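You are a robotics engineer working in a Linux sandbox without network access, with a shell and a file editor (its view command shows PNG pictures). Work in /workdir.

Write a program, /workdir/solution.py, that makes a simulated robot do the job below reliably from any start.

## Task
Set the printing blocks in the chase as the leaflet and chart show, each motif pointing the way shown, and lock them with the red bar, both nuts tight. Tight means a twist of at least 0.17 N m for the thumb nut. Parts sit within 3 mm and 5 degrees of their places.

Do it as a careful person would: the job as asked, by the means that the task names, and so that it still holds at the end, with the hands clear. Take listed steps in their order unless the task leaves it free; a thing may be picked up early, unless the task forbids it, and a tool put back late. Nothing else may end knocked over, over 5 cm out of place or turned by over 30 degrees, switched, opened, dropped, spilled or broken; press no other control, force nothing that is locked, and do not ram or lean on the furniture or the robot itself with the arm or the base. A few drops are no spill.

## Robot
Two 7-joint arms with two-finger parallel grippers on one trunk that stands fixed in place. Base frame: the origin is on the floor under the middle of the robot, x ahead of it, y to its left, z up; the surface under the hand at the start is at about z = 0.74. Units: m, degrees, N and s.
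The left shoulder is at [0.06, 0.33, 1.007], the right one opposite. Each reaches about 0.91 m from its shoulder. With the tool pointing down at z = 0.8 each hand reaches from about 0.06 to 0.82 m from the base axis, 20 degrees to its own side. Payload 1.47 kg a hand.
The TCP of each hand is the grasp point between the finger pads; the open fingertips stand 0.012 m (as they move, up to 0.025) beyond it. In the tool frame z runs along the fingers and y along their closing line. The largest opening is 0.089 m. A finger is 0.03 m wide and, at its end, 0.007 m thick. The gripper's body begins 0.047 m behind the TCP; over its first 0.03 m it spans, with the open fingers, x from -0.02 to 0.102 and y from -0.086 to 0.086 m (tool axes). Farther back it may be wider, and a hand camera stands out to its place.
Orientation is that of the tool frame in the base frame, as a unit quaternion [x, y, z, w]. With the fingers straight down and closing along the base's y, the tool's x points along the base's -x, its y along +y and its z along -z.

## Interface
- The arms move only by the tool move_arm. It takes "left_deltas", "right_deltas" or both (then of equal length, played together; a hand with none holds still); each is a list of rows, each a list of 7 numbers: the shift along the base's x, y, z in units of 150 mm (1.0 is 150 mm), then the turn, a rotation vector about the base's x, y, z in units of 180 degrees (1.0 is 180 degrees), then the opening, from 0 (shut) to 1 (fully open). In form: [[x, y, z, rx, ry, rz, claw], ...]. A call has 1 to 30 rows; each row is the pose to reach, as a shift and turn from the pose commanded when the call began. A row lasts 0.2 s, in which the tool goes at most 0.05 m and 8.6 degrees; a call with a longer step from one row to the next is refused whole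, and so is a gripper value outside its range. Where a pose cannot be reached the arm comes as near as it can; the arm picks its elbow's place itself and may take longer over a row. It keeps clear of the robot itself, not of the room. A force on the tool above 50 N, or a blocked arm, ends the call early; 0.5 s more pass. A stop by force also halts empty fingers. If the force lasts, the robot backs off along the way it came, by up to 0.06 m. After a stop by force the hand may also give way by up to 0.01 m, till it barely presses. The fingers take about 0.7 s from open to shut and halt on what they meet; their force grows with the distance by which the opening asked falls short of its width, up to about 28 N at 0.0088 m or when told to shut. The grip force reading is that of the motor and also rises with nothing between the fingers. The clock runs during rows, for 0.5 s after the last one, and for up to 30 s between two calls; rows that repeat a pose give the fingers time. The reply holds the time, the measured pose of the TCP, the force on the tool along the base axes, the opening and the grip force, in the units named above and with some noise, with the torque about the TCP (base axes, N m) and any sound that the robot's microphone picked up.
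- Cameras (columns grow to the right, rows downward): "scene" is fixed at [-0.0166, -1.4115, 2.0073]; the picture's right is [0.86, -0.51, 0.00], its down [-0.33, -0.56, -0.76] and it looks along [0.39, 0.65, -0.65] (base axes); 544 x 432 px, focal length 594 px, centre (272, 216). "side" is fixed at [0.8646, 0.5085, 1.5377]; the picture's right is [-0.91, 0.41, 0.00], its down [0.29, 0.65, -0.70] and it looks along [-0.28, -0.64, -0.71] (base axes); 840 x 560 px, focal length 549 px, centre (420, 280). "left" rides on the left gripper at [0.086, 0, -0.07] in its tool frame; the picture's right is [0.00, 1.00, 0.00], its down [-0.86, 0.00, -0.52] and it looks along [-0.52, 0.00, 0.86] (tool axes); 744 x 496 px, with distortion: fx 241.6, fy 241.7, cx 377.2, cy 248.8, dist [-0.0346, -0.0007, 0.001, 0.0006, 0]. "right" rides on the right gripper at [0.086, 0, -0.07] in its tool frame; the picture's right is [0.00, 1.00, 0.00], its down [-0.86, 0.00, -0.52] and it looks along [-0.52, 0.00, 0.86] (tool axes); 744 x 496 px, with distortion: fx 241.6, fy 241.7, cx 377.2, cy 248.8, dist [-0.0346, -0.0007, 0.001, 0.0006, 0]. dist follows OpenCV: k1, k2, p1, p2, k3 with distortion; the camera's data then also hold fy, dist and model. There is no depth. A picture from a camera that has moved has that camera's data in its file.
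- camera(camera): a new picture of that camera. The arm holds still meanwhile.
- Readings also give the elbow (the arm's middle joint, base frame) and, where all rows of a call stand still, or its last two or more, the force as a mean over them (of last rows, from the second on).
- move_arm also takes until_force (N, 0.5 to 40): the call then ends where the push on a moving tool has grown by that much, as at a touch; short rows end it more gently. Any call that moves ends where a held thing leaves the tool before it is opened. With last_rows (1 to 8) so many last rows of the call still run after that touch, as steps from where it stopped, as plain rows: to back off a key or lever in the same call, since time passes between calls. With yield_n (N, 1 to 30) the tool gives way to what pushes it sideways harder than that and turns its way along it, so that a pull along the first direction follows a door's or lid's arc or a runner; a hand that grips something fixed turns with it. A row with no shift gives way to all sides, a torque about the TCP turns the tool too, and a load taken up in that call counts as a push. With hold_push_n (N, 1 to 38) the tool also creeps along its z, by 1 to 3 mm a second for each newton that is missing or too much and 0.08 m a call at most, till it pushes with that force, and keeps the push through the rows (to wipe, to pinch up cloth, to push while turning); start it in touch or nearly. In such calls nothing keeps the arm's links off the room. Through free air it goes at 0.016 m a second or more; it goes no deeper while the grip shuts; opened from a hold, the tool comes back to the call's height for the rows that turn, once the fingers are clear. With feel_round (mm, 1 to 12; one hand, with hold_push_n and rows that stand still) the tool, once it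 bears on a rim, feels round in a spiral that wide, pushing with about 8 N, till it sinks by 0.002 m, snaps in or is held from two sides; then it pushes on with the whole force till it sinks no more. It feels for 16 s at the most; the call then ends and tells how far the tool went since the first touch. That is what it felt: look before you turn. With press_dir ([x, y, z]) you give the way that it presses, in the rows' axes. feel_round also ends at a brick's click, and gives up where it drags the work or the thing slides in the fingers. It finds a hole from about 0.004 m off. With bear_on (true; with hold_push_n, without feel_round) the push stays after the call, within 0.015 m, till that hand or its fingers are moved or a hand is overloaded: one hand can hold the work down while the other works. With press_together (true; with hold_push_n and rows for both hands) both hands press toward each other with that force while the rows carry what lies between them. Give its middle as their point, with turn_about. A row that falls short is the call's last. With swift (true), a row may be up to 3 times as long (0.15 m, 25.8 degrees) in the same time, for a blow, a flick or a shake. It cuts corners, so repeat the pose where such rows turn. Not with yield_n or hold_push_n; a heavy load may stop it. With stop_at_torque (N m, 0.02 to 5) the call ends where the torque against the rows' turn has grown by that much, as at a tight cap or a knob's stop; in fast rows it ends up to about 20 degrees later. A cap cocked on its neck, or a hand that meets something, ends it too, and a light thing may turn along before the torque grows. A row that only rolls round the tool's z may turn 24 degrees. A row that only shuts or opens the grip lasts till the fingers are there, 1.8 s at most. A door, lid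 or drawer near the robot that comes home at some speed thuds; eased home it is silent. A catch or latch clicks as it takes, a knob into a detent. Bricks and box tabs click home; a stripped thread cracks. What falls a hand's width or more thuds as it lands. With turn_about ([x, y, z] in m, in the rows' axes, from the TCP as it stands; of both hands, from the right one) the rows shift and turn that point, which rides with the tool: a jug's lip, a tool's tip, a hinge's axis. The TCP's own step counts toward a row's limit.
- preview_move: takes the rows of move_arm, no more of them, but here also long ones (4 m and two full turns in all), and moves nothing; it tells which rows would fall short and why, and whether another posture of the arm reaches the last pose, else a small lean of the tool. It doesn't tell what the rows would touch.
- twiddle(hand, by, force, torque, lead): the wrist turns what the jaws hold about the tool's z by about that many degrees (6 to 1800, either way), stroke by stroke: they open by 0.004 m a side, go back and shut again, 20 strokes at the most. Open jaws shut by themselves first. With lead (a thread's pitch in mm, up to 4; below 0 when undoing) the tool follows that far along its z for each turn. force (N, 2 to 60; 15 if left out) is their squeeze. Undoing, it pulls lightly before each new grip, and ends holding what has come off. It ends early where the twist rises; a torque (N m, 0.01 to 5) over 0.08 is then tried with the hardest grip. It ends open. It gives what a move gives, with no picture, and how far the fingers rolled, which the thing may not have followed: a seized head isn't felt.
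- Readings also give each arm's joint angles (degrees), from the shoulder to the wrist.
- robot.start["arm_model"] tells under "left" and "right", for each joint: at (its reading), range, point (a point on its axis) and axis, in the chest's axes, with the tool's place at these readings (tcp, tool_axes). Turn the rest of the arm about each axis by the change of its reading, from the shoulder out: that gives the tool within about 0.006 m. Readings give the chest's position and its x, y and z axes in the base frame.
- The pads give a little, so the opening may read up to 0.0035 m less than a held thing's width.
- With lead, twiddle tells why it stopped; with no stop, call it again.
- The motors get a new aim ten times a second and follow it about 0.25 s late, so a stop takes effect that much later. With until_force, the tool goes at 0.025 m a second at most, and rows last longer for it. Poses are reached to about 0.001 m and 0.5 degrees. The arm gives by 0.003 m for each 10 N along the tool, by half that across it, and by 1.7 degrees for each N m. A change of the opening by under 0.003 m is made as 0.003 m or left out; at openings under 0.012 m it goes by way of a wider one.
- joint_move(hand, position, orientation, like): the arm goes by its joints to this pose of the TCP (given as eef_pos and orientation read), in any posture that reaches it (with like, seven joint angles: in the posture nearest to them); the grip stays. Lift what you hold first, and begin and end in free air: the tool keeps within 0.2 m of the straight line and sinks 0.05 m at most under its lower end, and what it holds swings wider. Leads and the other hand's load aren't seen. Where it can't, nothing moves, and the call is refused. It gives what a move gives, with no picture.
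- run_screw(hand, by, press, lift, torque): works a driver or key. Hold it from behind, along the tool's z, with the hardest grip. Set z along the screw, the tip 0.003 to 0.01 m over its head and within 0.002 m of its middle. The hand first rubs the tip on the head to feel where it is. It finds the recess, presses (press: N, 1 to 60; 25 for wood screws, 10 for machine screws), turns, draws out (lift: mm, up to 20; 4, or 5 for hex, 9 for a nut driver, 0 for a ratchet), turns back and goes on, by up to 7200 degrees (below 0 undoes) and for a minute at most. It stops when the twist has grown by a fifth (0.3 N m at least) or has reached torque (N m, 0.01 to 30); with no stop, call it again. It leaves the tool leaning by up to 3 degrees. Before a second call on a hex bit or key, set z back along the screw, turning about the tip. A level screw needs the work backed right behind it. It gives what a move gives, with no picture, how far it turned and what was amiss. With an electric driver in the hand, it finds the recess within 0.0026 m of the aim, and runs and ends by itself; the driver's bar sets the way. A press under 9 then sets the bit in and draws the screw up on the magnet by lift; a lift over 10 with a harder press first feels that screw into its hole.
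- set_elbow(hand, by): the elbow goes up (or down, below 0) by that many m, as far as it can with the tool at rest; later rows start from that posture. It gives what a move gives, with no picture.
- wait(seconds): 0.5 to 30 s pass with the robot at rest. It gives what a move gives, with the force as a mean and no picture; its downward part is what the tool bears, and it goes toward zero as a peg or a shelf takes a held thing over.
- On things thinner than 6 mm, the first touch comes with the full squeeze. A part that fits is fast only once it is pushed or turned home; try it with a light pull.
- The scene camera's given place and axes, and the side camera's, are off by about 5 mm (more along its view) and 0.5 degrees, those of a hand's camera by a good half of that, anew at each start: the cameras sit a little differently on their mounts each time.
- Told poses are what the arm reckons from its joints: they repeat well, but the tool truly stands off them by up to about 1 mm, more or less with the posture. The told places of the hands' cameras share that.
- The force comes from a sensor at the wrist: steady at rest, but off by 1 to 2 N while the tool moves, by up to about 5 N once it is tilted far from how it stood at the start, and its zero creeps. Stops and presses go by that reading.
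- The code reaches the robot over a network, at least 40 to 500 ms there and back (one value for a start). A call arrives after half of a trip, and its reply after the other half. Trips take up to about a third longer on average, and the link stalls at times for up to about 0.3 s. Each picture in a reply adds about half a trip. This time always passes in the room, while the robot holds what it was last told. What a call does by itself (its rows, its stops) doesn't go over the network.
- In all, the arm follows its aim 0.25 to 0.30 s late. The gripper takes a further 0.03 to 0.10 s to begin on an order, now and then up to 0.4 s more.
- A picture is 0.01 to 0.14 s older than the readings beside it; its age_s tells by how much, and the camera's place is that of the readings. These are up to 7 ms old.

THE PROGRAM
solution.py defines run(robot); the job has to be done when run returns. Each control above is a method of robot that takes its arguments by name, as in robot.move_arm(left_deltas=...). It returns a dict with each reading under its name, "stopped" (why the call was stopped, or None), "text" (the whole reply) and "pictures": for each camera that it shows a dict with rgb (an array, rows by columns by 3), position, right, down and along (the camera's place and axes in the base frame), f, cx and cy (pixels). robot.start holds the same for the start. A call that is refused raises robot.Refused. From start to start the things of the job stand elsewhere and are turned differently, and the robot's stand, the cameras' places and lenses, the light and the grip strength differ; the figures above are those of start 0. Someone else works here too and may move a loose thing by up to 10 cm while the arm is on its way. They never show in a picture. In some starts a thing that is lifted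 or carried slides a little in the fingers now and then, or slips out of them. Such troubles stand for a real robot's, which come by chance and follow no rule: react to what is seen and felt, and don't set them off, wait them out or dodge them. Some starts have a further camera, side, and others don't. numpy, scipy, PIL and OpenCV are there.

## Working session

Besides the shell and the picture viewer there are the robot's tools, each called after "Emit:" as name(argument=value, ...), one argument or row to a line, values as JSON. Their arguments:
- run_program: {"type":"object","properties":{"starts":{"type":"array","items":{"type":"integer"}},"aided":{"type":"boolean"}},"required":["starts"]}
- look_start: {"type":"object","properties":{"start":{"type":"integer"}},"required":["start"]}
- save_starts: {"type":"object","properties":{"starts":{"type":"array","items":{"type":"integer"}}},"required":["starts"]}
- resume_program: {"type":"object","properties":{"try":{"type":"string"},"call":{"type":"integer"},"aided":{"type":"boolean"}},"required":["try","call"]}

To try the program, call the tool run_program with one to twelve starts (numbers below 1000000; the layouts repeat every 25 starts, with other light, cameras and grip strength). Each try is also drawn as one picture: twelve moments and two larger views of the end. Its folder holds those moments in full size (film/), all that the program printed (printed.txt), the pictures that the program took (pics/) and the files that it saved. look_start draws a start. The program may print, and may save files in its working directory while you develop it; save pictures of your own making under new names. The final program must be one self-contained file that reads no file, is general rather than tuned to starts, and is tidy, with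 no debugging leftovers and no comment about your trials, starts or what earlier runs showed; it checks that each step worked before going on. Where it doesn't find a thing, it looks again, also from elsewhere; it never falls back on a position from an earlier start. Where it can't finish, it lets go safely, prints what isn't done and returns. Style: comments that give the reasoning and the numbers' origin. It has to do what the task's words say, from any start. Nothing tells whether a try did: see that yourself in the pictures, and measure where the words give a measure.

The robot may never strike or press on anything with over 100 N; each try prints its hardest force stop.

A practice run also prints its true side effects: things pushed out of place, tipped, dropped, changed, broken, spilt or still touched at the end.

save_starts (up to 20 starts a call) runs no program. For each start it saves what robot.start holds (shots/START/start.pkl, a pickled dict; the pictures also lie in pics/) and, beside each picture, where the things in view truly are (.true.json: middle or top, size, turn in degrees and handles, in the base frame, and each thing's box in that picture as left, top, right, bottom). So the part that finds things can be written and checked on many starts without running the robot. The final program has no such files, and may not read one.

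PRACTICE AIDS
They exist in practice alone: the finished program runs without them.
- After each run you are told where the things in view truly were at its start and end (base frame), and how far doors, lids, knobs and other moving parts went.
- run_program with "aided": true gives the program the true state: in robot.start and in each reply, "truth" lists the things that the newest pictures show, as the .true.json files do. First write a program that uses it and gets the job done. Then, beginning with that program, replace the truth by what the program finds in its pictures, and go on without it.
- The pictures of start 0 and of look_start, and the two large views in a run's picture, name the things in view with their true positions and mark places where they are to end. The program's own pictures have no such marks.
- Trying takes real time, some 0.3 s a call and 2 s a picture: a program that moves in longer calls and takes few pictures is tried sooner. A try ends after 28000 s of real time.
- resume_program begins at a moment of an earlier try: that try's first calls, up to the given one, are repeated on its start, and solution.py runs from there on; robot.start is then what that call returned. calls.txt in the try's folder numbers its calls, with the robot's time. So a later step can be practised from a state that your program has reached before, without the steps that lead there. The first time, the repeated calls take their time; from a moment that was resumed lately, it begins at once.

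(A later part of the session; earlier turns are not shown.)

```bash
cd /workdir && cat src/1_shapes.py src/2_vision.py
```

```text
"""Set a half-drop repeat of printing blocks in the chase and lock it with the bar and two nuts.

The hand cameras find the parts by their patterns and measure them by fitting edge models.
The job follows the leaflet: spacers, columns 1 to 4, bar, nuts. Each part is looked at just
before it is gripped, looked at again in the fingers over its place, put in by touch and
checked in a further picture. A part that can't go straight to its place (too far away, or
turned so that the wrist can't follow) is first set down at a better spot.

Units are metres, degrees and newtons. A pose is a 4 x 4 matrix in the base frame.
"""
import copy
import itertools
from collections import Counter, namedtuple

import cv2
import numpy as np
from scipy import ndimage, optimize
from scipy.spatial import Delaunay
from scipy.spatial.transform import Rotation

MM = 0.001

# ---------------------------------------------------------------------------------------------
# The kit. Sizes are measured in close-up pictures and by touch. Each part's frame has its
# origin under it; x is the way that a motif points, or the way to the chase's numbered head.
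# ---------------------------------------------------------------------------------------------
TABLE = 0.74              # as the task gives it
PLATE = 8 * MM            # the chase's floor above the table
RAIL_TOP = 16 * MM        # rails and head wall above the table; the rails have 2 mm chamfers
PITCH = 62 * MM           # from lane to lane; a lane is 0.8 mm wider than a block
STUD_X, STUD_Y = -178 * MM, 85 * MM     # from the middle of the head wall's inner face
NUT_TRAVEL = 5.6 * MM     # a nut slips over the stud's plain tip and stops this far over the bar
BAR_THICK = 10 * MM
MOTIFS = ("flower", "leaf", "tulip")
LANE_PARTS = (*MOTIFS, "spacer")
KIT = {"flower": 4, "leaf": 4, "tulip": 4, "spacer": 2, "bar": 1, "nut": 2}

# The chart, from the head down: (motif, the way it points in degrees). Columns 2 and 4 begin
# with a half spacer and have their motifs upside down.
ODD_COLUMN = (("flower", 0), ("leaf", 0), ("tulip", 0))
EVEN_COLUMN = (("tulip", 180), ("flower", 0), ("leaf", 180))


def pose(x=0.0, y=0.0, z=0.0, yaw=0.0):
    T = np.eye(4)
    c, s = np.cos(np.radians(yaw)), np.sin(np.radians(yaw))
    T[:2, :2] = [[c, -s], [s, c]]
    T[:3, 3] = x, y, z
    return T


def small_move(d):
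    """The pose of a shift d[:3] and a rotation vector d[3:] (radians)."""
    T = np.eye(4)
    T[:3, :3] = Rotation.from_rotvec(d[3:]).as_matrix()
    T[:3, 3] = d[:3]
    return T


def shifted(T, by):
    T = T.copy()
    T[:3, 3] += by
    return T


def raised(T, dz):
    return shifted(T, (0, 0, dz))


def inv(T):
    return np.linalg.inv(T)


def transform(T, points):
    return np.asarray(points) @ T[:3, :3].T + T[:3, 3]


def yaw_of(T):
    return np.degrees(np.arctan2(T[1, 0], T[0, 0]))


def tilt_of(T):
    return np.degrees(np.arccos(np.clip(T[2, 2], -1, 1)))


def wrap(angle, period=360.0):
    return (angle + period / 2) % period - period / 2


def apart(A, B):
    """Distance between two poses as seen from above."""
    return np.hypot(*(A[:2, 3] - B[:2, 3]))


def turn_between(A, B):
    return np.degrees(Rotation.from_matrix(A[:3, :3].T @ B[:3, :3]).magnitude())


class Shape:
    """A part as solid boxes (for hiding and clearance) and as points on its visible edges.

    Each edge point has a direction and the normal of a face that has to look at the camera;
    with a second normal, that face has to look away, so that the edge is an outline.
    """

    def __init__(self, top, symmetry, spacing):
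        self.top = top * MM             # height of the face that carries the pattern
        self.symmetry = symmetry        # the turn after which the part looks the same
        self.spacing = spacing
        self.boxes = np.zeros((0, 2, 3))
        self.edges = np.zeros((0, 4, 3))

    def box(self, x0, x1, y0, y1, z0, z1):
        self.boxes = np.vstack([self.boxes, np.array([[[x0, y0, z0], [x1, y1, z1]]]) * MM])

    def line(self, a, b, facing=(0, 0, 1), away=(0, 0, 0)):
        a, b = np.array(a, float), np.array(b, float)
        length = np.linalg.norm(b - a)
        steps = np.linspace(0, 1, max(int(length / self.spacing), 1) + 2)[1:-1]
        points = [((a + t * (b - a)) * MM, (b - a) / length, facing, away) for t in steps]
        self.edges = np.vstack([self.edges, points])

    def rim(self, x0, x1, y0, y1, z, slope=0, outline=False, skip=None):
        """A level rectangle; the face beside each edge slopes outward by `slope` degrees."""
        s, c = np.sin(np.radians(slope)), np.cos(np.radians(slope))
        sides = {"-x": ((x0, y0), (x0, y1), (-1, 0)), "+x": ((x1, y0), (x1, y1), (1, 0)),
                 "-y": ((x0, y0), (x1, y0), (0, -1)), "+y": ((x0, y1), (x1, y1), (0, 1))}
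        for name, (a, b, (nx, ny)) in sides.items():
            if name != skip:
                self.line((*a, z), (*b, z), (nx * s, ny * s, c), (nx * outline, ny * outline, 0))

    def corners(self, half_x, half_y, height):
        """The upright edges of a box, where they are outlines."""
        for x, y in itertools.product((-1, 1), repeat=2):
            for faces in itertools.permutations(((x, 0, 0), (0, y, 0))):
                self.line((x * half_x, y * half_y, 0), (x * half_x, y * half_y, height), *faces)

    def ring(self, x, y, z, radius, count, wall=False):
        for a in np.arange(count) * 2 * np.pi / count:
            out = np.array([np.cos(a), np.sin(a), 0])
            middle, along = (x, y, z) + radius * out, np.array([-out[1], out[0], 0]) * 0.1
            self.line(middle - along, middle + along, out if wall else (0, 0, 1))


def make_shapes():
    """The numbers here are millimetres."""
    block = Shape(top=22.3, symmetry=360, spacing=2)
    block.box(-20, 20, -20, 20, 0, 23)
    block.rim(-19.6, 19.6, -19.6, 19.6, 21, outline=True)       # the white plate under the motif
    block.rim(-19.6, 19.6, -19.6, 19.6, 19.7, slope=82)
    for z in (10.5, 15.5):                                      # a stripe, if seen well
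        block.rim(-20, 20, -20, 20, z, slope=110)
    block.rim(-20, 20, -20, 20, 0, slope=90)
    block.corners(20, 20, 18)
    flower = Shape(top=22.3, symmetry=90, spacing=2)
    flower.boxes, flower.edges = block.boxes, block.edges

    spacer = Shape(top=15, symmetry=180, spacing=2)
    spacer.box(-10, 10, -20, 20, 0, 15)
    spacer.rim(-9.65, 9.65, -19.65, 19.65, 14.8)
    spacer.rim(-9.8, 9.8, -19.8, 19.8, 0.4, slope=90)
    spacer.corners(10, 20, 15)

    nut = Shape(top=12, symmetry=1, spacing=2)
    nut.box(-12, 12, -12, 12, 0, 12)
    nut.ring(0, 0, 12, 11.9, 40)
    nut.ring(0, 0, 12, 3.3, 12)
    nut.ring(0, 0, 3, 12, 40, wall=True)

    bar = Shape(top=10, symmetry=360, spacing=3)        # its origin lies between the two holes
    bar.box(-16, 36, -115, 115, 0, 10)
    bar.box(-6, 6, -30, 30, 10, 22)                     # the handle
    bar.rim(-16.1, 36.1, -115.1, 115.1, 9.8, skip="+x")
    bar.rim(-16.1, 36.1, -115.1, 115.1, 0, slope=90, skip="+x")
    for y0, y1 in ((-115, -50.6), (-11.4, 73.4)):
        bar.line((36.1, y0, 9.8), (36.1, y1, 9.8))
    for y in (93, -31):                                 # the teeth for lanes 1 and 3
        bar.box(36, 56, y - 19.6, y + 19.6, 0, 10)
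        bar.rim(36.1, 56.1, y - 19.6, y + 19.6, 9.8, skip="-x")
    for y in (-85, 85):
        bar.ring(0, y, 9.8, 3.2, 12)

    chase = Shape(top=15, symmetry=360, spacing=5)
    chase.box(-198, 14, -128, 128, 0, 6.5)
    chase.box(0, 14, -128, 128, 0, 14.6)
    chase.rim(-197.7, -141, -127.8, 127.8, 6.5, outline=True, skip="+x")
    chase.rim(0, 13.8, -127.8, 127.8, 14.6, outline=True)
    for y0, y1 in RAILS:
        chase.box(-140, 0, y0, y1, 0, 14)
        chase.rim(-138, -2, y0 + 2, y1 - 2, 15.7)
        chase.rim(-140, 0, y0, y1, 13.7, slope=45, skip="+x")
    for y in (-1, 1):
        chase.box(-181, -175, 85 * y - 3, 85 * y + 3, 0, 28)        # stud
        chase.box(-87, -63, 137 * y - 10, 137 * y + 10, 0, 9)       # screwed-down lug

    fingers = Shape(top=0, symmetry=360, spacing=1)     # wide open, in the tool's frame
    for y in (-1, 1):
        fingers.line((14.7, 46.4 * y, 12), (14.7, 50.5 * y, 12), (1, 0, 0))             # tip
        fingers.line((14.7, 52.1 * y, 2.5), (14.7, 52.1 * y, 10.5), (1, 0, 0))          # back
        fingers.line((-12, 44.4 * y, 11.6), (11, 44.4 * y, 11.6), (0, -y, 0))           # pad
        fingers.line((-14.3, 44.4 * y, -14), (-14.3, 44.4 * y, 8.5), (0, -y, 0))
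    return {"flower": flower, "leaf": block, "tulip": block, "spacer": spacer, "nut": nut,
            "bar": bar, "chase": chase, "fingers": fingers}


RAILS = ((-128, -113.4), (-72.6, -51.4), (-10.6, 10.6), (51.4, 72.6), (113.4, 128))    # mm
SHAPES = make_shapes()


class Thing:
    """A part as last seen; `score` is how well the picture matched."""

    def __init__(self, kind, T, score=1.0):
        self.kind, self.T, self.score = kind, T, score
        self.shape = SHAPES[kind]

    @property
    def astray(self):
        """Whether it lies on anything but the bare table."""
        return self.T[2, 3] > TABLE + 4 * MM or tilt_of(self.T) > 5

    def distance(self, points):
        """How far the nearest of the points is from the part (0 if inside)."""
        local = transform(inv(self.T), points)[:, None]
        boxes = self.shape.boxes
        outside = np.maximum(np.maximum(boxes[:, 0] - local, local - boxes[:, 1]), 0)
        return np.linalg.norm(outside, axis=2).min()

    def hides(self, points, eye):
        """Which of the points have this part between them and the eye (slab test)."""
        back = inv(self.T)
        start = transform(back, points)[:, None]
        ray = transform(back, eye) - start + 1e-9
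        lo = (self.shape.boxes[:, 0] + 0.3 * MM - start) / ray
        hi = (self.shape.boxes[:, 1] - 0.3 * MM - start) / ray
        enter, leave = np.minimum(lo, hi).max(2), np.maximum(lo, hi).min(2)
        return ((enter < leave) & (enter > 0) & (enter < 1)).any(1)


def tip_reach(opening):
    """How far the fingertips stand beyond the TCP; felt on the table at several openings."""
    return np.interp(opening / MM, (0, 24, 40, 54, 72, 89), (24.5, 25, 24.2, 22.5, 18.5, 12)) * MM


# ---------------------------------------------------------------------------------------------
# Seeing
# ---------------------------------------------------------------------------------------------
class View:
    """One picture of a hand camera. `mount` corrects the camera's told pose."""

    def __init__(self, picture, tool, opening, mount, table_colour=None):
        self.rgb = picture["rgb"].astype(np.float32)
        self.told = np.eye(4)
        self.told[:3] = np.transpose([picture[k] for k in ("right", "down", "along", "position")])
        self.focal = np.array([picture["f"], picture.get("fy", picture["f"])])
        self.centre = np.array([picture["cx"], picture["cy"]])
        self.dist = picture.get("dist", np.zeros(5))
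        self.tool, self.opening = tool, opening
        self.set_mount(mount)
        if table_colour is None:
            table_colour = np.median(self.rgb[self.clear > 0], axis=0)
        self.table_colour = table_colour

    def set_mount(self, mount):
        self.camera = self.told @ mount
        self.clear = self.mask_gripper()

    @property
    def eye(self):
        return self.camera[:3, 3]

    def project(self, points):
        local = (points - self.eye) @ self.camera[:3, :3]
        x, y = np.moveaxis(local[..., :2] / np.maximum(local[..., 2:], MM), -1, 0)
        k1, k2, p1, p2, k3 = self.dist
        r2 = np.minimum(x * x + y * y, 5.0)         # the picture's corners lie at 4.7
        gain = 1 + r2 * (k1 + r2 * (k2 + r2 * k3))
        bent = (x * gain + 2 * p1 * x * y + p2 * (r2 + 2 * x * x),
                y * gain + p1 * (r2 + 2 * y * y) + 2 * p2 * x * y)
        return np.stack(bent, -1) * self.focal + self.centre

    def mask_gripper(self):
        """1 where the picture shows the room, 0 on the hand's own fingers, links and body."""
        def box(*ranges):
            return list(itertools.product(*ranges))

        half, tip = self.opening / 2 / MM, tip_reach(self.opening) / MM
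        hulls = [box((-30, 29), (-45, 45), (-80, -46))]
        for side in (-1, 1):
            hulls += [box((-16, 16), (side * (half - 0.5), side * (half + 9)), (tip - 25, tip + 1.5)),
                      box((-16, 16), (side * (half - 0.5), side * (half + 14)), (tip - 55, tip - 15)),
                      box((-18, 20), (side * (half + 2), side * (half + 21)), (tip - 55, tip - 34))
                      + box((-18, 20), (side * 20, side * (half / 2 + 50)), (-80, -57))]
        clear = np.zeros(self.rgb.shape[:2], np.uint8)
        clear[3:-3, 3:-3] = 1
        for hull in hulls:
            corners = self.project(transform(self.tool, np.array(hull) * MM))
            cv2.fillConvexPoly(clear, cv2.convexHull(corners.astype(np.int32)), 0)
        return clear

    def sample(self, uv):
        return cv2.remap(self.rgb, uv.astype(np.float32), None, cv2.INTER_LINEAR)

    def shows(self, uv):
        grid = uv.astype(np.float32).reshape(-1, uv.shape[-2], 2)
        return cv2.remap(self.clear, grid, None, cv2.INTER_NEAREST).reshape(uv.shape[:-1]) > 0

    def plan_view(self, T, size, step):
        """The x-y plane of T seen square on: size[0] rows along y, and size[1] columns along x.

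        Colours are divided by the table's, which takes out the camera's cast and brightness.
        Also returns a weight for each point: 0 out of view, and highest close to the camera.
        """
        y, x = (np.indices(size) - (np.reshape(size, (2, 1, 1)) - 1) / 2) * step
        points = transform(T, np.stack([x, y, 0 * x], -1))
        uv = self.project(points)
        weight = self.shows(uv) / ((points - self.eye) ** 2).sum(-1) ** 2
        return self.sample(uv) / self.table_colour, weight

    def find_edges(self, thing, others, span):
        """For each visible edge point of the model, the picture's edge within `span` pixels.

        Returns the model points, the edges' pixels and normals, and how many were looked for.
        """
        edges = thing.shape.edges
        points = transform(thing.T, edges[:, 0])
        along, facing, away = (edges[:, k] @ thing.T[:3, :3].T for k in (1, 2, 3))
        sight = self.eye - points
        sight /= np.linalg.norm(sight, axis=1, keepdims=True)
        uv = self.project(points)
        visible = ((sight * facing).sum(1) > 0.15) & ((sight * away).sum(1) <= 0) & self.shows(uv)
        for other in (thing, *others):
            visible[visible] = ~other.hides(points[visible], self.eye)
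        if not visible.any():
            return np.zeros((0, 3)), np.zeros((0, 2)), np.zeros((0, 2)), 0
        uv = uv[visible]
        tangent = self.project(points[visible] + 0.1 * MM * along[visible]) - uv
        tangent /= np.linalg.norm(tangent, axis=1, keepdims=True) + 1e-12
        normal = tangent[:, ::-1] * (1, -1)

        # Colour profiles across the edge, in quarter pixels and three pixels wide against grain.
        offsets = np.arange(-span - 2, span + 2.01, 0.25)
        across = uv[:, None] + normal[:, None] * offsets[:, None]
        profile = sum(self.sample(across + k * tangent[:, None]) for k in (-1, 0, 1)) / 3
        slope = ndimage.gaussian_filter1d(profile / self.table_colour, 2, axis=1, order=1)
        slope = 4 * np.linalg.norm(slope, axis=2)
        before, here, after = slope[:, :-2], slope[:, 1:-1], slope[:, 2:]
        offsets = offsets[1:-1]
        peaks = (here > before) & (here >= after) & (abs(offsets) <= span) & (here > 0.06)
        merit = peaks * np.sqrt(here) * np.exp(-0.5 * (offsets / (0.6 * span)) ** 2)
        row = np.flatnonzero(merit.max(1) > 0)
        best = merit.argmax(1)[row]
        a, b, c = before[row, best], here[row, best], after[row, best]
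        shift = offsets[best] + 0.125 * (a - c) / (a - 2 * b + c)
        found = uv[row] + normal[row] * shift[:, None]
        return edges[visible, 0][row], found, normal[row], len(uv)


def adjust(views, thing, others, sigma, spans, apply):
    """Find the unknowns x that lay the thing's model on the pictures' edges.

    apply(x) moves the thing or the cameras; sigma is how far each unknown may be off before
    looking. The search narrows through `spans`. Returns the share of edges that agree.
    """
    def misfit(x):
        apply(x * sigma)
        return np.concatenate([((view.project(transform(thing.T, p)) - uv) * normal).sum(1)
                               for view, (p, uv, normal, _) in zip(views, marks)])

    x = np.zeros(len(sigma))
    for span in spans:
        apply(x * sigma)
        marks = [view.find_edges(thing, others, span) for view in views]
        for _ in range(3):
            r = misfit(x)
            J = np.transpose([(misfit(x + 0.01 * e) - r) / 0.01 for e in np.eye(len(x))])
            weighted = J.T / (1 + (r / (0.3 * span)) ** 2)      # stray edges count little
            x -= np.linalg.solve(weighted @ J + np.eye(len(x)), weighted @ r + x)
    return (abs(misfit(x)) < 0.9).sum() / max(sum(mark[3] for mark in marks), 20)


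def leeway(shift, turn):
    """Priors for a pose, from millimetres and degrees."""
    return np.concatenate([np.array(shift) * MM, np.radians(turn)])


ON_TABLE = leeway((5, 5, 0.5), (0, 0, 5))       # the arms are true to within about 1 mm
ASKEW = leeway((2, 2, 1), (3, 3, 3))


def fit(views, thing, others=(), sigma=ON_TABLE, spans=(4, 2.5, 1.5, 1.5)):
    """The thing with its pose refined by its edges; its score is the share that agree."""
    fitted = Thing(thing.kind, thing.T)

    def apply(x):
        fitted.T = thing.T @ small_move(x)

    fitted.score = adjust(views, fitted, others, sigma, spans, apply)
    return fitted


def fit_held(view, guess):
    """Where a held part is now. It can slide only in the plane of the pads, and mostly sinks.

    The fit is begun from several such slides. A slide along the line of sight hardly shows in
    one picture, so each millimetre sideways has to earn 0.04 of score.
    """
    view = copy.copy(view)
    view.clear = np.ones_like(view.clear)       # the mask of the fingers would hide too much
    closing = abs((inv(guess.T) @ view.tool)[:3, 1])
    along = np.cross(view.tool[:3, 1], (0, 0, 1))
    sigma = leeway(2 - 1.5 * closing, 0.5 + 0.3 * closing)
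    fits = [fit([view], Thing(guess.kind, shifted(guess.T, (aside * along - (0, 0, down)) * MM)), (), sigma)
            for aside in (0, -4, 4, -8, 8) for down in (0, 4, 8, 12, 16)]
    return max(fits, key=lambda held: held.score - 0.04 * abs((held.T - guess.T)[:3, 3] @ along) / MM)


def calibrate(views):
    """Find how the camera sits on its mount, which is told only to about 3 mm and 0.3 degrees.

    The open fingers are the one thing that stays put in these views, so their mean shows the
    fingers on a smooth ground. Returns the mount and the share of edges that agree.
    """
    blend, mount = copy.copy(views[0]), np.eye(4)
    blend.rgb = np.mean([view.rgb for view in views], axis=0)
    blend.clear = np.ones_like(blend.clear)

    def apply(x):
        mount[:] = small_move(x)
        blend.camera = blend.told @ mount

    score = adjust([blend], Thing("fingers", blend.tool), (), leeway((3, 3, 3), (0.2, 0.2, 0.2)),
                   (20, 14, 10, 6, 3, 2, 1.5, 1.5), apply)
    return mount, score


def draw_pattern(kind, step):
    """What a part looks like square on, in the measure that `contrast` takes for it."""
    half_x, half_y = {"chase": (215, 145), "bar": (66, 125), "nut": (15, 15),
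                      "spacer": (13, 23)}.get(kind, (18.5, 18.5))
    fine = 4
    nx, ny = int(half_x * MM / step), int(half_y * MM / step)
    canvas = np.zeros(((2 * ny + 1) * fine, (2 * nx + 1) * fine), np.float32)

    def fill(points, value=1.0):
        pixels = np.array(points) * MM / step * fine + (np.array(canvas.shape[::-1]) - 1) / 2
        cv2.fillPoly(canvas, [np.round(pixels * 16).astype(np.int32)], value, shift=4)

    def rectangle(x0, x1, y0, y1, value=1.0):
        fill([(x0, y0), (x1, y0), (x1, y1), (x0, y1)], value)

    def oval(a, b, half_width, value=1.0):
        a, b, t = np.array(a), np.array(b), np.linspace(0, 2 * np.pi, 24)[:, None]
        across = (b - a)[::-1] * (1, -1) / np.linalg.norm(b - a)
        fill((a + b) / 2 + (b - a) / 2 * np.cos(t) + across * half_width * np.sin(t), value)

    if kind == "flower":
        oval((-2.7, 0), (2.7, 0), 2.7)
        for a in np.arange(8) * np.pi / 4:
            out = np.array([np.cos(a), np.sin(a)])
            oval(5.5 * out, 17.8 * out, 3.4)
    elif kind == "leaf":
        rectangle(-18.5, 5, -1, 1)
        oval((3.5, 0), (18.5, 0), 3.8)
        for side in (-1, 1):
            oval((-3.5, 0), (7, 14.5 * side), 3.9)
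            oval((-12.5, 0), (-1.3, 16.8 * side), 3.9)
    elif kind == "tulip":
        rectangle(-18, 0, -1, 1)
        for side in (-1, 1):
            fill(np.array([(18, 0), (10.5, 5.8), (17, 12), (3, 10.7), (-3, 5), (-3, 0)]) * (1, side))
            oval((-16, side), (-7, 15.3 * side), 2.8)
    elif kind == "nut":
        oval((-12.3, 0), (12.3, 0), 12.3)
        oval((-3.3, 0), (3.3, 0), 3.3, 0.0)
    elif kind == "spacer":
        rectangle(-11, 11, -21, 21)
        rectangle(-8.6, 8.6, -18.6, 18.6, 0.0)
    elif kind == "bar":
        for (x0, y0, _), (x1, y1, _) in SHAPES["bar"].boxes / MM:
            rectangle(x0, x1, y0, y1)
    else:
        rectangle(-198, 14, -128, 128, -1.0)
        for y0, y1 in RAILS:
            rectangle(-140, 0, y0, y1, 0.0)
    return cv2.resize(canvas, None, fx=1 / fine, fy=1 / fine, interpolation=cv2.INTER_AREA)


def contrast(kind, colours):
    """The measure in which a part stands out from what lies round it."""
    red, green, blue = np.moveaxis(colours, -1, 0)
    if kind in MOTIFS:                  # each ink is dark in some channel, the face in none
        return -colours.min(-1)
    if kind == "nut":
        return np.minimum(red, green) - blue
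    if kind == "bar":
        return np.clip((red - green) / (red + 0.05), 0, 0.55)
    if kind == "chase":                 # the rails shine or don't, so only darkness counts
        return np.minimum(colours.mean(-1), 0.8)
    # A spacer mirrors the room and has no colour of its own: only its edges count.
    dx, dy = (cv2.Sobel(colours, cv2.CV_32F, *d) / 8 for d in ((1, 0), (0, 1)))
    return np.tanh(np.sqrt((dx * dx + dy * dy).mean(-1)) / 0.06)


PATTERN_STEP = {kind: {"chase": 4, "bar": 2.5}.get(kind, 1.5) * MM for kind in (*KIT, "chase")}
PATTERNS = {kind: draw_pattern(kind, step) for kind, step in PATTERN_STEP.items()}


def matches(views, guess, radius, turn=180, least=0.4):
    """What looks like the guessed part within `radius` and `turn` of it, the best match first.

    The views are merged on the plane of the part's top, so whatever is higher or lower blurs.
    """
    kind, shape = guess.kind, guess.shape
    pattern, step = PATTERNS[kind], PATTERN_STEP[kind]
    margin = int(np.ceil(radius / step))
    size = np.array(pattern.shape[::-1]) + 2 * margin
    total, weights = 0, 1e-9
    for view in views:
        colours, weight = view.plan_view(guess.T @ pose(z=shape.top), [int(np.hypot(*size))] * 2, step)
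        total, weights = total + weight * contrast(kind, colours), weights + weight
    picture = (total / weights).astype(np.float32)
    # A faint chequer matches nothing, and keeps mere shadows and grain from scoring high.
    chequer = np.float32(0.1) * (np.indices(size[::-1]).sum(0) % 2).astype(np.float32)
    turn = min(turn, shape.symmetry / 2)
    found = []
    for yaw in np.linspace(-turn, turn, 2 * int(turn / 5) + 1):
        R = pose(yaw=yaw)[:2, :2]
        warp = np.column_stack([R, (len(picture) - 1) / 2 - R @ (size - 1) / 2])
        turned = cv2.warpAffine(picture, warp, tuple(map(int, size)),
                                flags=cv2.INTER_LINEAR | cv2.WARP_INVERSE_MAP)
        scores = cv2.matchTemplate(turned + chequer, pattern, cv2.TM_CCOEFF_NORMED)
        peaks = (scores > least) & (scores == cv2.dilate(scores, np.ones((15, 15))))
        for row, column in np.argwhere(peaks):
            shift = pose((column - margin) * step, (row - margin) * step)
            found.append(Thing(kind, guess.T @ pose(yaw=yaw) @ shift, scores[row, column]))
    return best_apart(found)


def likeness(views, thing):
    """How well the thing's pattern correlates with each view that shows it, at just its pose."""
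    pattern, scores = PATTERNS[thing.kind], []
    for view in views:
        colours, weight = view.plan_view(thing.T @ pose(z=thing.shape.top), pattern.shape, PATTERN_STEP[thing.kind])
        shown = weight > 0
        if shown.mean() > 0.75:
            a, b = (values[shown] - values[shown].mean() for values in (contrast(thing.kind, colours), pattern))
            scores.append(a @ b / np.sqrt((a @ a + 0.003 * len(a)) * (b @ b)))      # as the chequer above
    return scores


def fit_askew(views, guess, others):
    """The pose of a part that may lean, from two or more views: by its pattern, then its edges."""
    views = [view for view in views if likeness([view], guess)]
    top = pose(z=guess.shape.top)

    def moved(x):
        return Thing(guess.kind, guess.T @ top @ small_move(x * leeway((2, 2, 4), (10, 10, 4))) @ inv(top))

    def score(thing):
        return sum(likeness(views, thing)) / max(len(views), 2)

    best = optimize.minimize(lambda x: -score(moved(x)), np.zeros(6), method="Nelder-Mead",
                             options={"initial_simplex": np.eye(7, 6), "xatol": 0.1, "fatol": 0.003}).x
    fitted = fit(views, moved(best), others, ASKEW) if views else guess
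    fitted.score *= score(fitted)
    return fitted


def best_apart(things):
    """The things by falling score, without those that lie on a better one."""
    kept = []
    for thing in sorted(things, key=lambda thing: -thing.score):
        if all(apart(thing.T, better.T) > 20 * MM for better in kept):
            kept.append(thing)
    return kept


def find_boards(views, beyond):
    """Points (x, y) of the foot of the leaflet and of the chart, which stand past x = `beyond`.

    Nothing else on the table is white over a width of 80 mm.
    """
    half, step = 0.7, 4 * MM
    feet = [(np.inf, 0.0)]
    for view in views:
        colours, weight = view.plan_view(pose(beyond + half, 0, TABLE), [round(2 * half / step) + 1] * 2, step)
        white = ndimage.binary_opening((colours.min(-1) > 1.25) & (weight > 0), np.ones((20, 1)))
        feet += [(beyond + white[row].argmax() * step, row * step - half)
                 for row in np.flatnonzero(white.any(1))]
    return np.array(feet)
```

```bash
cd /workdir && cat src/3_hand.py src/4_plan.py
```

```text
# ---------------------------------------------------------------------------------------------
# Moving
# ---------------------------------------------------------------------------------------------
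FULL_OPENING = 0.0888
CRUISE = TABLE + 0.09       # a held part then hangs 20 mm over the filled chase
SWING = TABLE + 0.13        # 0.05 m lower, the fingertips are still 20 mm over everything
STROKE = 160                # degrees that a nut is turned with one grip
HOVER = 45 * MM             # from here the camera has the part in the middle of its picture


class Mishap(Exception):
    """A step didn't come out as planned; the job goes on after a new look."""


def tool_pose(position, heading, lean=0.0):
    """The tool pointing down, its camera toward `heading` and its fingers leaning that way."""
    T = pose(*position)
    T[:3, :3] = Rotation.from_euler("ZYX", (heading, -lean, 180), degrees=True).as_matrix()
    return T


def path(start, end, step, yaw=None):
    """Poses from start to end, at most `step` and 8 degrees apart, turning round z by `yaw`."""
    yaw = wrap(yaw_of(end) - yaw_of(start)) if yaw is None else yaw
    rest = Rotation.from_matrix((pose(yaw=yaw) @ start)[:3, :3].T @ end[:3, :3]).as_rotvec()
    shift = end[:3, 3] - start[:3, 3]
    turn = np.hypot(yaw, np.degrees(np.linalg.norm(rest)))
    count = int(max(np.linalg.norm(shift) / step, turn / 8) + 0.99)
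    poses = []
    for t in np.arange(1, count + 1) / count:
        T = pose(yaw=t * yaw) @ start @ small_move((0, 0, 0, *(t * rest)))
        T[:3, 3] = start[:3, 3] + t * shift
        poses.append(T)
    return poses


class Hand:
    """One arm: its readings, its camera and its moves, given as poses of the tool."""

    def __init__(self, robot, name):
        self.robot, self.name = robot, name
        self.side = 1 if name == "left" else -1
        model = robot.start["arm_model"][name]
        self.shoulder = np.add(robot.start["chest position"], model["point"][0])
        self.mount, self.calibrated = np.eye(4), False
        self.table_colour = None
        self.parked = False
        self.read(robot.start)
        self.aim = self.T               # the commanded pose, from which rows are counted
        self.asked = self.opening

    def read(self, reply):
        self.T = pose(*reply[self.name + "_eef_pos"])
        self.T[:3, :3] = Rotation.from_quat(reply[self.name + "_orientation"]).as_matrix()
        self.opening = reply[self.name + "_opening"]
        self.joints = reply[self.name + "_joint angles"]

    def command(self, control, **arguments):
        """Use a control that moves the tool by itself."""
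        reply = control(hand=self.name, **arguments)
        self.read(reply)
        self.aim = self.T
        return reply

    def bearing(self, T):
        return np.degrees(np.arctan2(T[1, 3] - self.shoulder[1], T[0, 3] - self.shoulder[0]))

    def wrist_roll(self, T):
        """The last joint's angle, counted like a yaw: 0 with the camera away from the shoulder."""
        return wrap(yaw_of(T) - self.bearing(T))

    def strain(self, T):
        """0 for an easy pose, about 1 at a limit of the arm and infinite beyond it.

        By the arm model the wrist's centre lies 0.247 m behind the TCP and 0.076 m beside the
        tool's axis, and at most 0.649 m from the shoulder. The last joint turns 175 degrees
        each way, of which the elbow's swing can take 40.
        """
        wrist = T[:3, 3] - 0.247 * T[:3, 2] - self.shoulder
        along = wrist @ T[:3, 2]
        stretch = np.hypot(along, np.sqrt(wrist @ wrist - along ** 2) - 0.076)
        roll = abs(self.wrist_roll(T))
        if not 0.17 < stretch < 0.637 or roll > 135 or wrist[0] < 0.12:
            return np.inf
        return (roll / 135) ** 4 + max(stretch - 0.61, 0.25 - stretch, 0) / 0.03

    def drawn_in(self, T, radius=0.6):
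        """The pose, moved toward the shoulder till it is no farther off than `radius`."""
        out = (T[:3, 3] - self.shoulder) * (1, 1, 0)
        return shifted(T, out * min(radius / np.linalg.norm(out) - 1, 0))

    def play(self, poses, **options):
        """Go through the poses. Returns why the arm stopped early, or None."""
        for first in range(0, len(poses), 20):          # 20 rows turn by under 180 degrees
            start, part = self.aim, poses[first:first + 20]
            rows = np.array([[*(T[:3, 3] - start[:3, 3]) / 0.15,
                              *Rotation.from_matrix(T[:3, :3] @ start[:3, :3].T).as_rotvec() / np.pi,
                              min(self.asked / FULL_OPENING, 1.0)] for T in part])
            reply = self.robot.move_arm(**{self.name + "_deltas": rows.tolist()}, **options)
            self.read(reply)
            end = part[-1]
            error = self.T[:3, 3] - end[:3, 3]
            if reply["stopped"] or np.linalg.norm(error) > 6 * MM or turn_between(end, self.T) > 3:
                self.aim = self.T
                return reply["stopped"] or "the arm fell short"
            # Joint friction leaves the tool about 0.5 mm off its aim at random. Going a little
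            # by the reading takes out the error that a stop has put into the reckoned aim.
            turn = Rotation.from_matrix(end[:3, :3].T @ self.T[:3, :3]).as_rotvec()
            self.aim = shifted(end @ small_move((0, 0, 0, *(0.3 * turn))), 0.3 * error)
        return None

    def follow(self, poses):
        """Go through poses in free air, where any stop is a mishap."""
        stopped = self.play(poses + poses[-1:] or [self.aim])
        if stopped:
            raise Mishap(stopped)

    def move(self, target):
        self.follow(path(self.aim, target, 0.02))

    def push(self, by):
        """Creep by this shift or to a touch. The arm is 0.25 s late and gives about 0.2 mm for
        each newton, so rows of 1.5 mm end some 10 N over the force asked for."""
        self.play(path(self.aim, shifted(self.aim, by), 1.5 * MM), until_force=8)

    def descend(self, target, up=(0, 0, 1), beyond=0.0):
        """Come down on the target, and on by `beyond`, unless the tool touches something first.

        Returns how far short of the target it is; after a touch it has given way by up to 2 mm.
        """
        up = np.array(up)
        above, end = shifted(target, 28 * MM * up), shifted(target, -beyond * up)
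        self.play(path(self.aim, above, 4 * MM) + path(above, end, 2.5 * MM), until_force=7)
        return (self.T - target)[:3, 3] @ up

    def lift(self, by=HOVER):
        self.move(raised(self.aim, by))

    def route(self, target):
        """The poses that lead to the target at a safe height.

        Turns are made near the robot, away from the leaflet and the limit of reach, and the
        way round that the last joint allows.
        """
        up, over = (raised(T, max(CRUISE - T[2, 3], 0)) for T in (self.aim, target))
        a, b = (up, over) if turn_between(up, over) < 15 else map(self.drawn_in, (up, over))
        yaw = wrap(yaw_of(b) - yaw_of(a))
        roll = self.side * self.joints[6] + yaw - (self.bearing(b) - self.bearing(self.aim))
        yaw -= 360 * round((roll - self.wrist_roll(b)) / 360)
        return (path(self.aim, up, 0.02) + path(up, a, 0.04) + path(a, b, 0.04, yaw)
                + path(b, over, 0.04) + path(over, target, 0.02))

    def travel(self, target):
        self.parked = False
        self.follow(self.route(target))

    def swing(self, target):
        """Bring the empty hand to the target, with the elbow on top.

        In rows the elbow creeps round the arm till the first joint is at its end, so a long way
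        goes by the joints. As that may stray and sink by 0.05 m, it is done high and drawn in.
        """
        if apart(self.aim, target) > 0.12 or turn_between(self.aim, target) > 45 or abs(self.joints[2]) > 30:
            start, end = (self.drawn_in(raised(T, max(SWING - T[2, 3], 0)), 0.65) for T in (self.aim, target))
            if not np.allclose(start, self.aim):
                self.play(self.route(start))
            like = [-self.side * self.bearing(end), 0, 0, 110, 0, 70, self.side * self.wrist_roll(end)]
            try:
                self.command(self.robot.joint_move, position=end[:3, 3].tolist(), like=list(map(float, like)),
                             orientation=Rotation.from_matrix(end[:3, :3]).as_quat().tolist())
            except self.robot.Refused:
                pass                    # rows will have to do
        self.travel(target)

    def park(self):
        if not self.parked:
            self.swing(tool_pose((0.3, 0.55 * self.side, TABLE + 0.26), 40 * self.side))
            self.parked = True

    def rolled(self, angle):
        """The poses of a roll round the tool's z (clockwise from above), as fast as rows allow."""
        return [self.aim @ pose(yaw=a) for a in np.linspace(0, angle, int(abs(angle) / 23.5) + 2)[1:]]

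    def stroke(self, start, torque):
        """Grip afresh at `start` and turn clockwise. Returns whether the twist reached `torque`."""
        opening = self.asked
        self.follow(self.rolled(yaw_of(inv(self.aim) @ start)) + [start])
        self.set_opening(0.0)
        stopped = self.play(self.rolled(STROKE), stop_at_torque=torque)
        self.set_opening(opening)
        return "torque" in (stopped or "")

    def set_opening(self, opening):
        self.asked = opening
        self.play([self.aim])

    def look(self):
        picture = self.robot.camera(camera=self.name)["pictures"][self.name]
        view = View(picture, self.T, self.opening, self.mount, self.table_colour)
        self.table_colour = view.table_colour
        return view


# ---------------------------------------------------------------------------------------------
# Planning
# ---------------------------------------------------------------------------------------------
Place = namedtuple("Place", "name kind T")              # T in the chase's frame
Grip = namedtuple("Grip", "T width cost")               # T: the tool in the part's frame
Move = namedtuple("Move", "cost hand grip part drop")   # drop: where the part is to be let go

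FINGER_GAP = 4 * MM         # between each open finger and the part


def leaflet():
    """The places, in the leaflet's order. Blocks are 40 mm long and spacers 20 mm."""
    lanes = {column: (2.5 - column) * PITCH for column in (1, 2, 3, 4)}
    places = [Place(f"the spacer of column {column}", "spacer", pose(-10 * MM, lanes[column], PLATE))
              for column in (2, 4)]
    for column, y in lanes.items():
        first, motifs = (20 * MM, ODD_COLUMN) if column % 2 else (40 * MM, EVEN_COLUMN)
        places += [Place(f"the {motif} of column {column}", motif, pose(-first - 40 * MM * row, y, PLATE, yaw))
                   for row, (motif, yaw) in enumerate(motifs)]
    places.append(Place("the bar", "bar", pose(STUD_X, 0, PLATE)))
    places += [Place(f"the {name} nut", "nut", pose(STUD_X, y, PLATE + BAR_THICK))
               for name, y in (("left", STUD_Y), ("right", -STUD_Y))]
    return places


def make_grips(kind):
    """The ways to hold a part from above. Leaning about the closing line adds reach."""
    # Each style: turns, width, height of the fingertips, how far they stay short of the middle
    # (mm), largest lean, cost. A deep grip leaves the part room to slide in; the shallow ones
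    # are for tight corners.
    square, round_about = (0, 90, 180, 270), range(0, 360, 20)
    if kind in MOTIFS:      # at 7.5 mm the tips meet the rails just as the block meets the floor
        styles = [(square, 40, 4, 0, 37, 0), (square, 40, 7.5, 0, 16, 0.3), (square, 40, 12, 11, 37, 3)]
    elif kind == "spacer":
        styles = [((90, 270), 20, 3, 0, 37, 0), ((0, 180), 40, 3, 0, 37, 0), ((0, 180), 40, 9.5, 0, 0, 5)]
    elif kind == "bar":     # by the ends or the sides of its handle
        styles = [((0, 180), 60, 11.5, 0, 45, 0.5), ((90, 270), 12, 11.5, 0, 16, 0)]
    else:
        styles = [(round_about, 25, 3, 0, 37, 0), (round_about, 25, 6, 8, 0, 3)]
    grips = []
    for turns, width, height, short, most, cost in styles:
        for turn, lean in itertools.product(turns, (0, 4, 8, 12, 16, 20, 25, 29, 33, 37, 41, 45)):
            if lean <= most:
                # A leaning finger, 30 mm wide, holds with its lower corner: bring that to the part.
                tips = np.array([min(0.35 * lean, 9) - short, 0, height + 15 * np.sin(np.radians(lean))])
                T = pose(yaw=turn) @ tool_pose(tips * MM, 0, lean) @ pose(z=-tip_reach(width * MM))
                grips.append(Grip(T, width * MM, cost + lean / 10))
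    return grips


GRIPS = {kind: make_grips(kind) for kind in KIT}


def finger_points(opening):
    """Points on the fingers in the tool's frame: 7.7 mm thick, and 13 mm from 18 mm up."""
    return np.array([(x, side * (opening / 2 / MM + out), tip_reach(opening) / MM - up)
                     for out, up in ((0, 0), (7.7, 0), (7.7, 9), (13, 18), (13, 30))
                     for side in (-1, 1) for x in range(-15, 16, 3)]) * MM


# Corners of the camera and of the finger links, in the tool's frame.
BODY_POINTS = np.array([(x, side * y, z) for side in (-1, 1) for x, y, z in
                        ((105, 25, -47), (115, 25, -80), (20, 86, -47), (-20, 86, -47))]) * MM


class Table:
    """What is known of the table, and the choice of the next move."""

    def __init__(self, hands, chase, boards):
        self.hands, self.chase, self.boards = hands, chase, boards
        self.loose, self.placed = [], {}        # the placed parts by the name of their place
        self.area = None

    def others(self, part=None):
        return [thing for thing in (self.chase, *self.placed.values(), *self.loose) if thing is not part]

    def find_loose(self, views):
        """Find the parts that lie flat on the table."""
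        self.loose, found = [], []
        for kind in self.missing():
            guesses = matches(views, Thing(kind, pose(0.55, -0.05, TABLE)), 0.72, least=0.5)
            found += self.confirm(views, guesses, KIT[kind] + 4)
        self.add(found)

    def missing(self):
        """How many of each kind aren't accounted for."""
        return Counter(KIT) - Counter(thing.kind for thing in self.others())

    def add(self, found):
        for part in best_apart(found):
            if part.kind in self.missing():
                self.loose.append(part)

    def find_strays(self, views, near):
        """Find missing parts that have fallen on the chase or on others, and may lean."""
        found = []
        for kind in self.missing():
            guesses = [guess for height in range(0, 41, 8)
                       for guess in matches(views, Thing(kind, pose(*near[:2, 3], TABLE + height * MM)), 0.17, least=0.3)
                       if self.has_space(guess, 8 * MM)]
            found += [fit_askew(views, guess, self.others()) for guess in best_apart(guesses)[:KIT[kind] + 4]]
        self.add([part for part in found if part.score > 0.35 and self.has_space(part, 4 * MM)])
        return found

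    def has_space(self, guess, give, part=None):
        """Whether the guess, made smaller by `give` all round, is clear of all things but `part`."""
        low, high = guess.shape.boxes[0]
        middle, half = (low + high) / 2, np.maximum((high - low) / 2 - give, 0)
        points = transform(guess.T, middle + half * np.array(list(itertools.product((-1, 0, 1), repeat=3))))
        return points[:, 2].min() > TABLE and all(other.distance(points) > 0 for other in self.others(part))

    def mark_area(self):
        """Note the hull of the chase and the parts as first seen: there is table for certain."""
        corners = transform(self.chase.T, self.chase.shape.edges[:, 0])
        self.area = self.area or Delaunay([*corners[:, :2], *(part.T[:2, 3] for part in self.loose)])

    def confirm(self, views, guesses, most, part=None):
        """Those of the first guesses in free space whose edges fit too.

        Pattern times edges scores 0.5 to 0.9 for a part, and under 0.35 for a chance likeness.
        """
        found = []
        for guess in itertools.islice((guess for guess in guesses if self.has_space(guess, 4 * MM, part)), most):
            found.append(fit(views, guess, self.others(part), ASKEW if guess.astray else ON_TABLE))
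            found[-1].score *= guess.score
        return [thing for thing in best_apart(found) if thing.score > 0.38]

    def find_again(self, part, view):
        """Measure a part anew. It may have been moved, by up to 0.1 m."""
        for radius, turn in ((8 * MM, 10), (0.12, 180)):
            for seen in self.confirm([view], matches([view], part, radius, turn), 4, part):
                part.T, part.score = seen.T, seen.score
                return
        raise Mishap(f"the {part.kind} isn't where it was")

    def room(self, points, part=None):
        """The least distance from the points to the boards or to any thing but `part`.

        The boards lean back by about 28 degrees, of which 22 are counted on.
        """
        middle = points.mean(0)
        room = min([thing.distance(points) for thing in self.others(part)
                    if thing.kind in ("chase", "bar") or np.hypot(*(thing.T - pose(*middle))[:2, 3]) < 0.16])
        foremost = points[:, 0] - 0.4 * (points[:, 2] - TABLE)
        near = self.boards[self.boards[:, 0] < foremost.max() + room + 5 * MM]
        beside = abs(points[:, 1, None] - near[:, 1]) < 15 * MM
        return min(room, (near[:, 0] - 5 * MM - foremost[:, None])[beside].min(initial=np.inf))

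    def pose_cost(self, hand, tool, opening, part=None):
        """The cost of bringing the fingers to a pose; infinite if they don't get there."""
        cost = hand.strain(tool)
        if cost < np.inf:
            room = self.room(transform(tool, np.vstack([finger_points(opening), BODY_POINTS])), part)
            cost += max(4 - room / MM, 0) if room > 1.2 * MM else np.inf
        return cost

    def grip_cost(self, hand, grip, T, part):
        return self.pose_cost(hand, T @ grip.T, grip.width + 2 * FINGER_GAP, part)

    def holds(self, part):
        """The ways to pick a part up where it lies."""
        ways = [Move(grip.cost + self.grip_cost(hand, grip, part.T, part) + 0.3 * hand.parked, hand, grip, part, None)
                for hand in self.hands for grip in GRIPS[part.kind]]
        return [way for way in ways if way.cost < np.inf]

    def deliveries(self, place, part=None):
        """The ways to hold a part so that it can be put in at its place.

        A block goes into its lane 6 mm short and slides home in the fingers. If there is to be
        a finger in front of it, or the arm is too short, it goes in farther back and is pushed.
        """
        goal = self.chase.T @ place.T
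        drops = [(back, extra) for back, extra in ((6, 0), (17, 2), (45, 2.5))
                 if place.T[0, 3] - back * MM > STUD_X + 30 * MM] or [(0, 0)]       # clear of the studs
        turns = range(0, 360, max(SHAPES[place.kind].symmetry, 60))
        ways = []
        for hand, grip in itertools.product(self.hands, GRIPS[place.kind]):
            options = [(extra + self.grip_cost(hand, grip, raised(drop, 2.5 * MM), part), drop)
                       for back, extra in drops for turn in turns
                       for drop in [shifted(goal, -back * MM * self.chase.T[:3, 0]) @ pose(yaw=turn)]]
            cost, drop = min(options, key=lambda option: option[0])
            if cost < np.inf:
                ways.append(Move(cost, hand, grip, None, drop))
        return ways

    def free_spots(self, part, near):
        """Poses on the table with room for the part and for fingers, the nearest first."""
        grid = [pose(x, y, TABLE) for x in np.arange(0.3, 0.75, 0.025) for y in np.arange(-0.6, 0.6, 0.025)]
        outline = part.shape.edges[::3, 0]
        for spot in sorted(grid, key=lambda spot: sum(apart(spot, T) for T in near)):
            if self.area.find_simplex(spot[:2, 3]) >= 0 and self.room(spot[None, :3, 3], part) > 55 * MM:
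                for yaw in range(0, min(part.shape.symmetry, 360), 30):
                    points = transform(spot @ pose(yaw=yaw), outline)
                    if self.room(points, part) > 25 * MM and (self.area.find_simplex(points[:, :2]) >= 0).all():
                        yield spot @ pose(yaw=yaw)

    def by_way_of_table(self, part, deliveries):
        """The best move of a part to a spot from where it can go to its place, or None."""
        holds, best = self.holds(part), None
        deliveries = deliveries or [Move(0, hand, grip, part, None) for hand in self.hands for grip in GRIPS[part.kind]]
        turns = [pose(yaw=turn) for turn in range(0, 360, max(part.shape.symmetry, 60))]
        spots = self.free_spots(part, (part.T, self.chase.T @ pose(STUD_X))) if holds else ()
        for count, spot in enumerate(spots):
            if best and best.cost < 2 + count / 50:     # grow less choosy as the spots get farther
                break
            then = min(way.cost + way.grip.cost + way.hand.strain(spot @ turn @ way.grip.T)
                       for way in deliveries for turn in turns[:4])
            for way, turn in itertools.product(holds if then < np.inf else (), turns):
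                cost = then + way.cost + way.hand.strain(spot @ turn @ way.grip.T)
                if cost < (best.cost if best else np.inf):
                    best = way._replace(cost=cost, drop=spot @ turn)
        return best

    def in_line(self, part, place, back=3 * MM):
        """Whether the part sits at its place or up to `back` short of it, the right way round."""
        x, y, z = (inv(self.chase.T) @ part.T - place.T)[:3, 3]
        turn = wrap(yaw_of(inv(self.chase.T @ place.T) @ part.T), part.shape.symmetry)
        return (part.kind == place.kind and -back < x < 3 * MM and abs(y) < 3 * MM and abs(turn) < 5
                and z < 3.5 * MM + NUT_TRAVEL * (part.kind == "nut") and tilt_of(part.T) < 7)

    def seated(self, place):
        """A loose part that has only to be pushed or turned home at this place, or None."""
        back = 55 * MM if place.kind in LANE_PARTS else 3 * MM
        return next((part for part in self.loose if part.astray and self.in_line(part, place, back)), None)

    def strays(self, place):
        """The parts that lie on the chase or on others and don't belong there, the highest first."""
        return sorted((part for part in self.loose if part.astray and part is not self.seated(place)
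                       and not any(self.in_line(part, other) for other in leaflet())), key=lambda part: -part.T[2, 3])

    def direct(self, parts, deliveries):
        """The best move of one of the parts straight to its place, or None."""
        # The columns are set from left to right, so the parts on the left are used up first.
        moves = [way._replace(cost=way.cost + hold.cost - 2 * part.T[1, 3], part=part)
                 for part in parts for hold in self.holds(part)
                 for way in deliveries if way.hand is hold.hand and way.grip is hold.grip]
        return min(moves, key=lambda move: move.cost, default=None)

    def aside(self, parts, deliveries=None):
        """The best move of one of the parts to a free spot on the table, or None."""
        moves = [self.by_way_of_table(part, deliveries) for part in parts]
        return min(filter(None, moves), key=lambda move: move.cost, default=None)

    def next_move(self, place):
        """The next move toward filling the place, and whether it ends at the place."""
        strays = self.strays(place)
        parts = strays or [part for part in self.loose if part.kind == place.kind]
        if not strays:
            deliveries = self.deliveries(place)
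        elif len(strays) == 1 and strays[0].kind == place.kind and not self.seated(place):
            deliveries = self.deliveries(place, strays[0])
        else:
            deliveries = []
        move = self.direct(parts, deliveries)
        if move:
            return move, True
        if deliveries or strays:
            # A part that is hemmed in is freed by moving a neighbour away.
            neighbours = [thing for thing in self.loose if thing not in parts
                          and any(apart(thing.T, part.T) < 0.08 for part in parts)]
            move = self.aside(parts, deliveries) or self.aside(neighbours)
        if not move:
            raise Mishap("no part for it is within reach")
        return move, False
```

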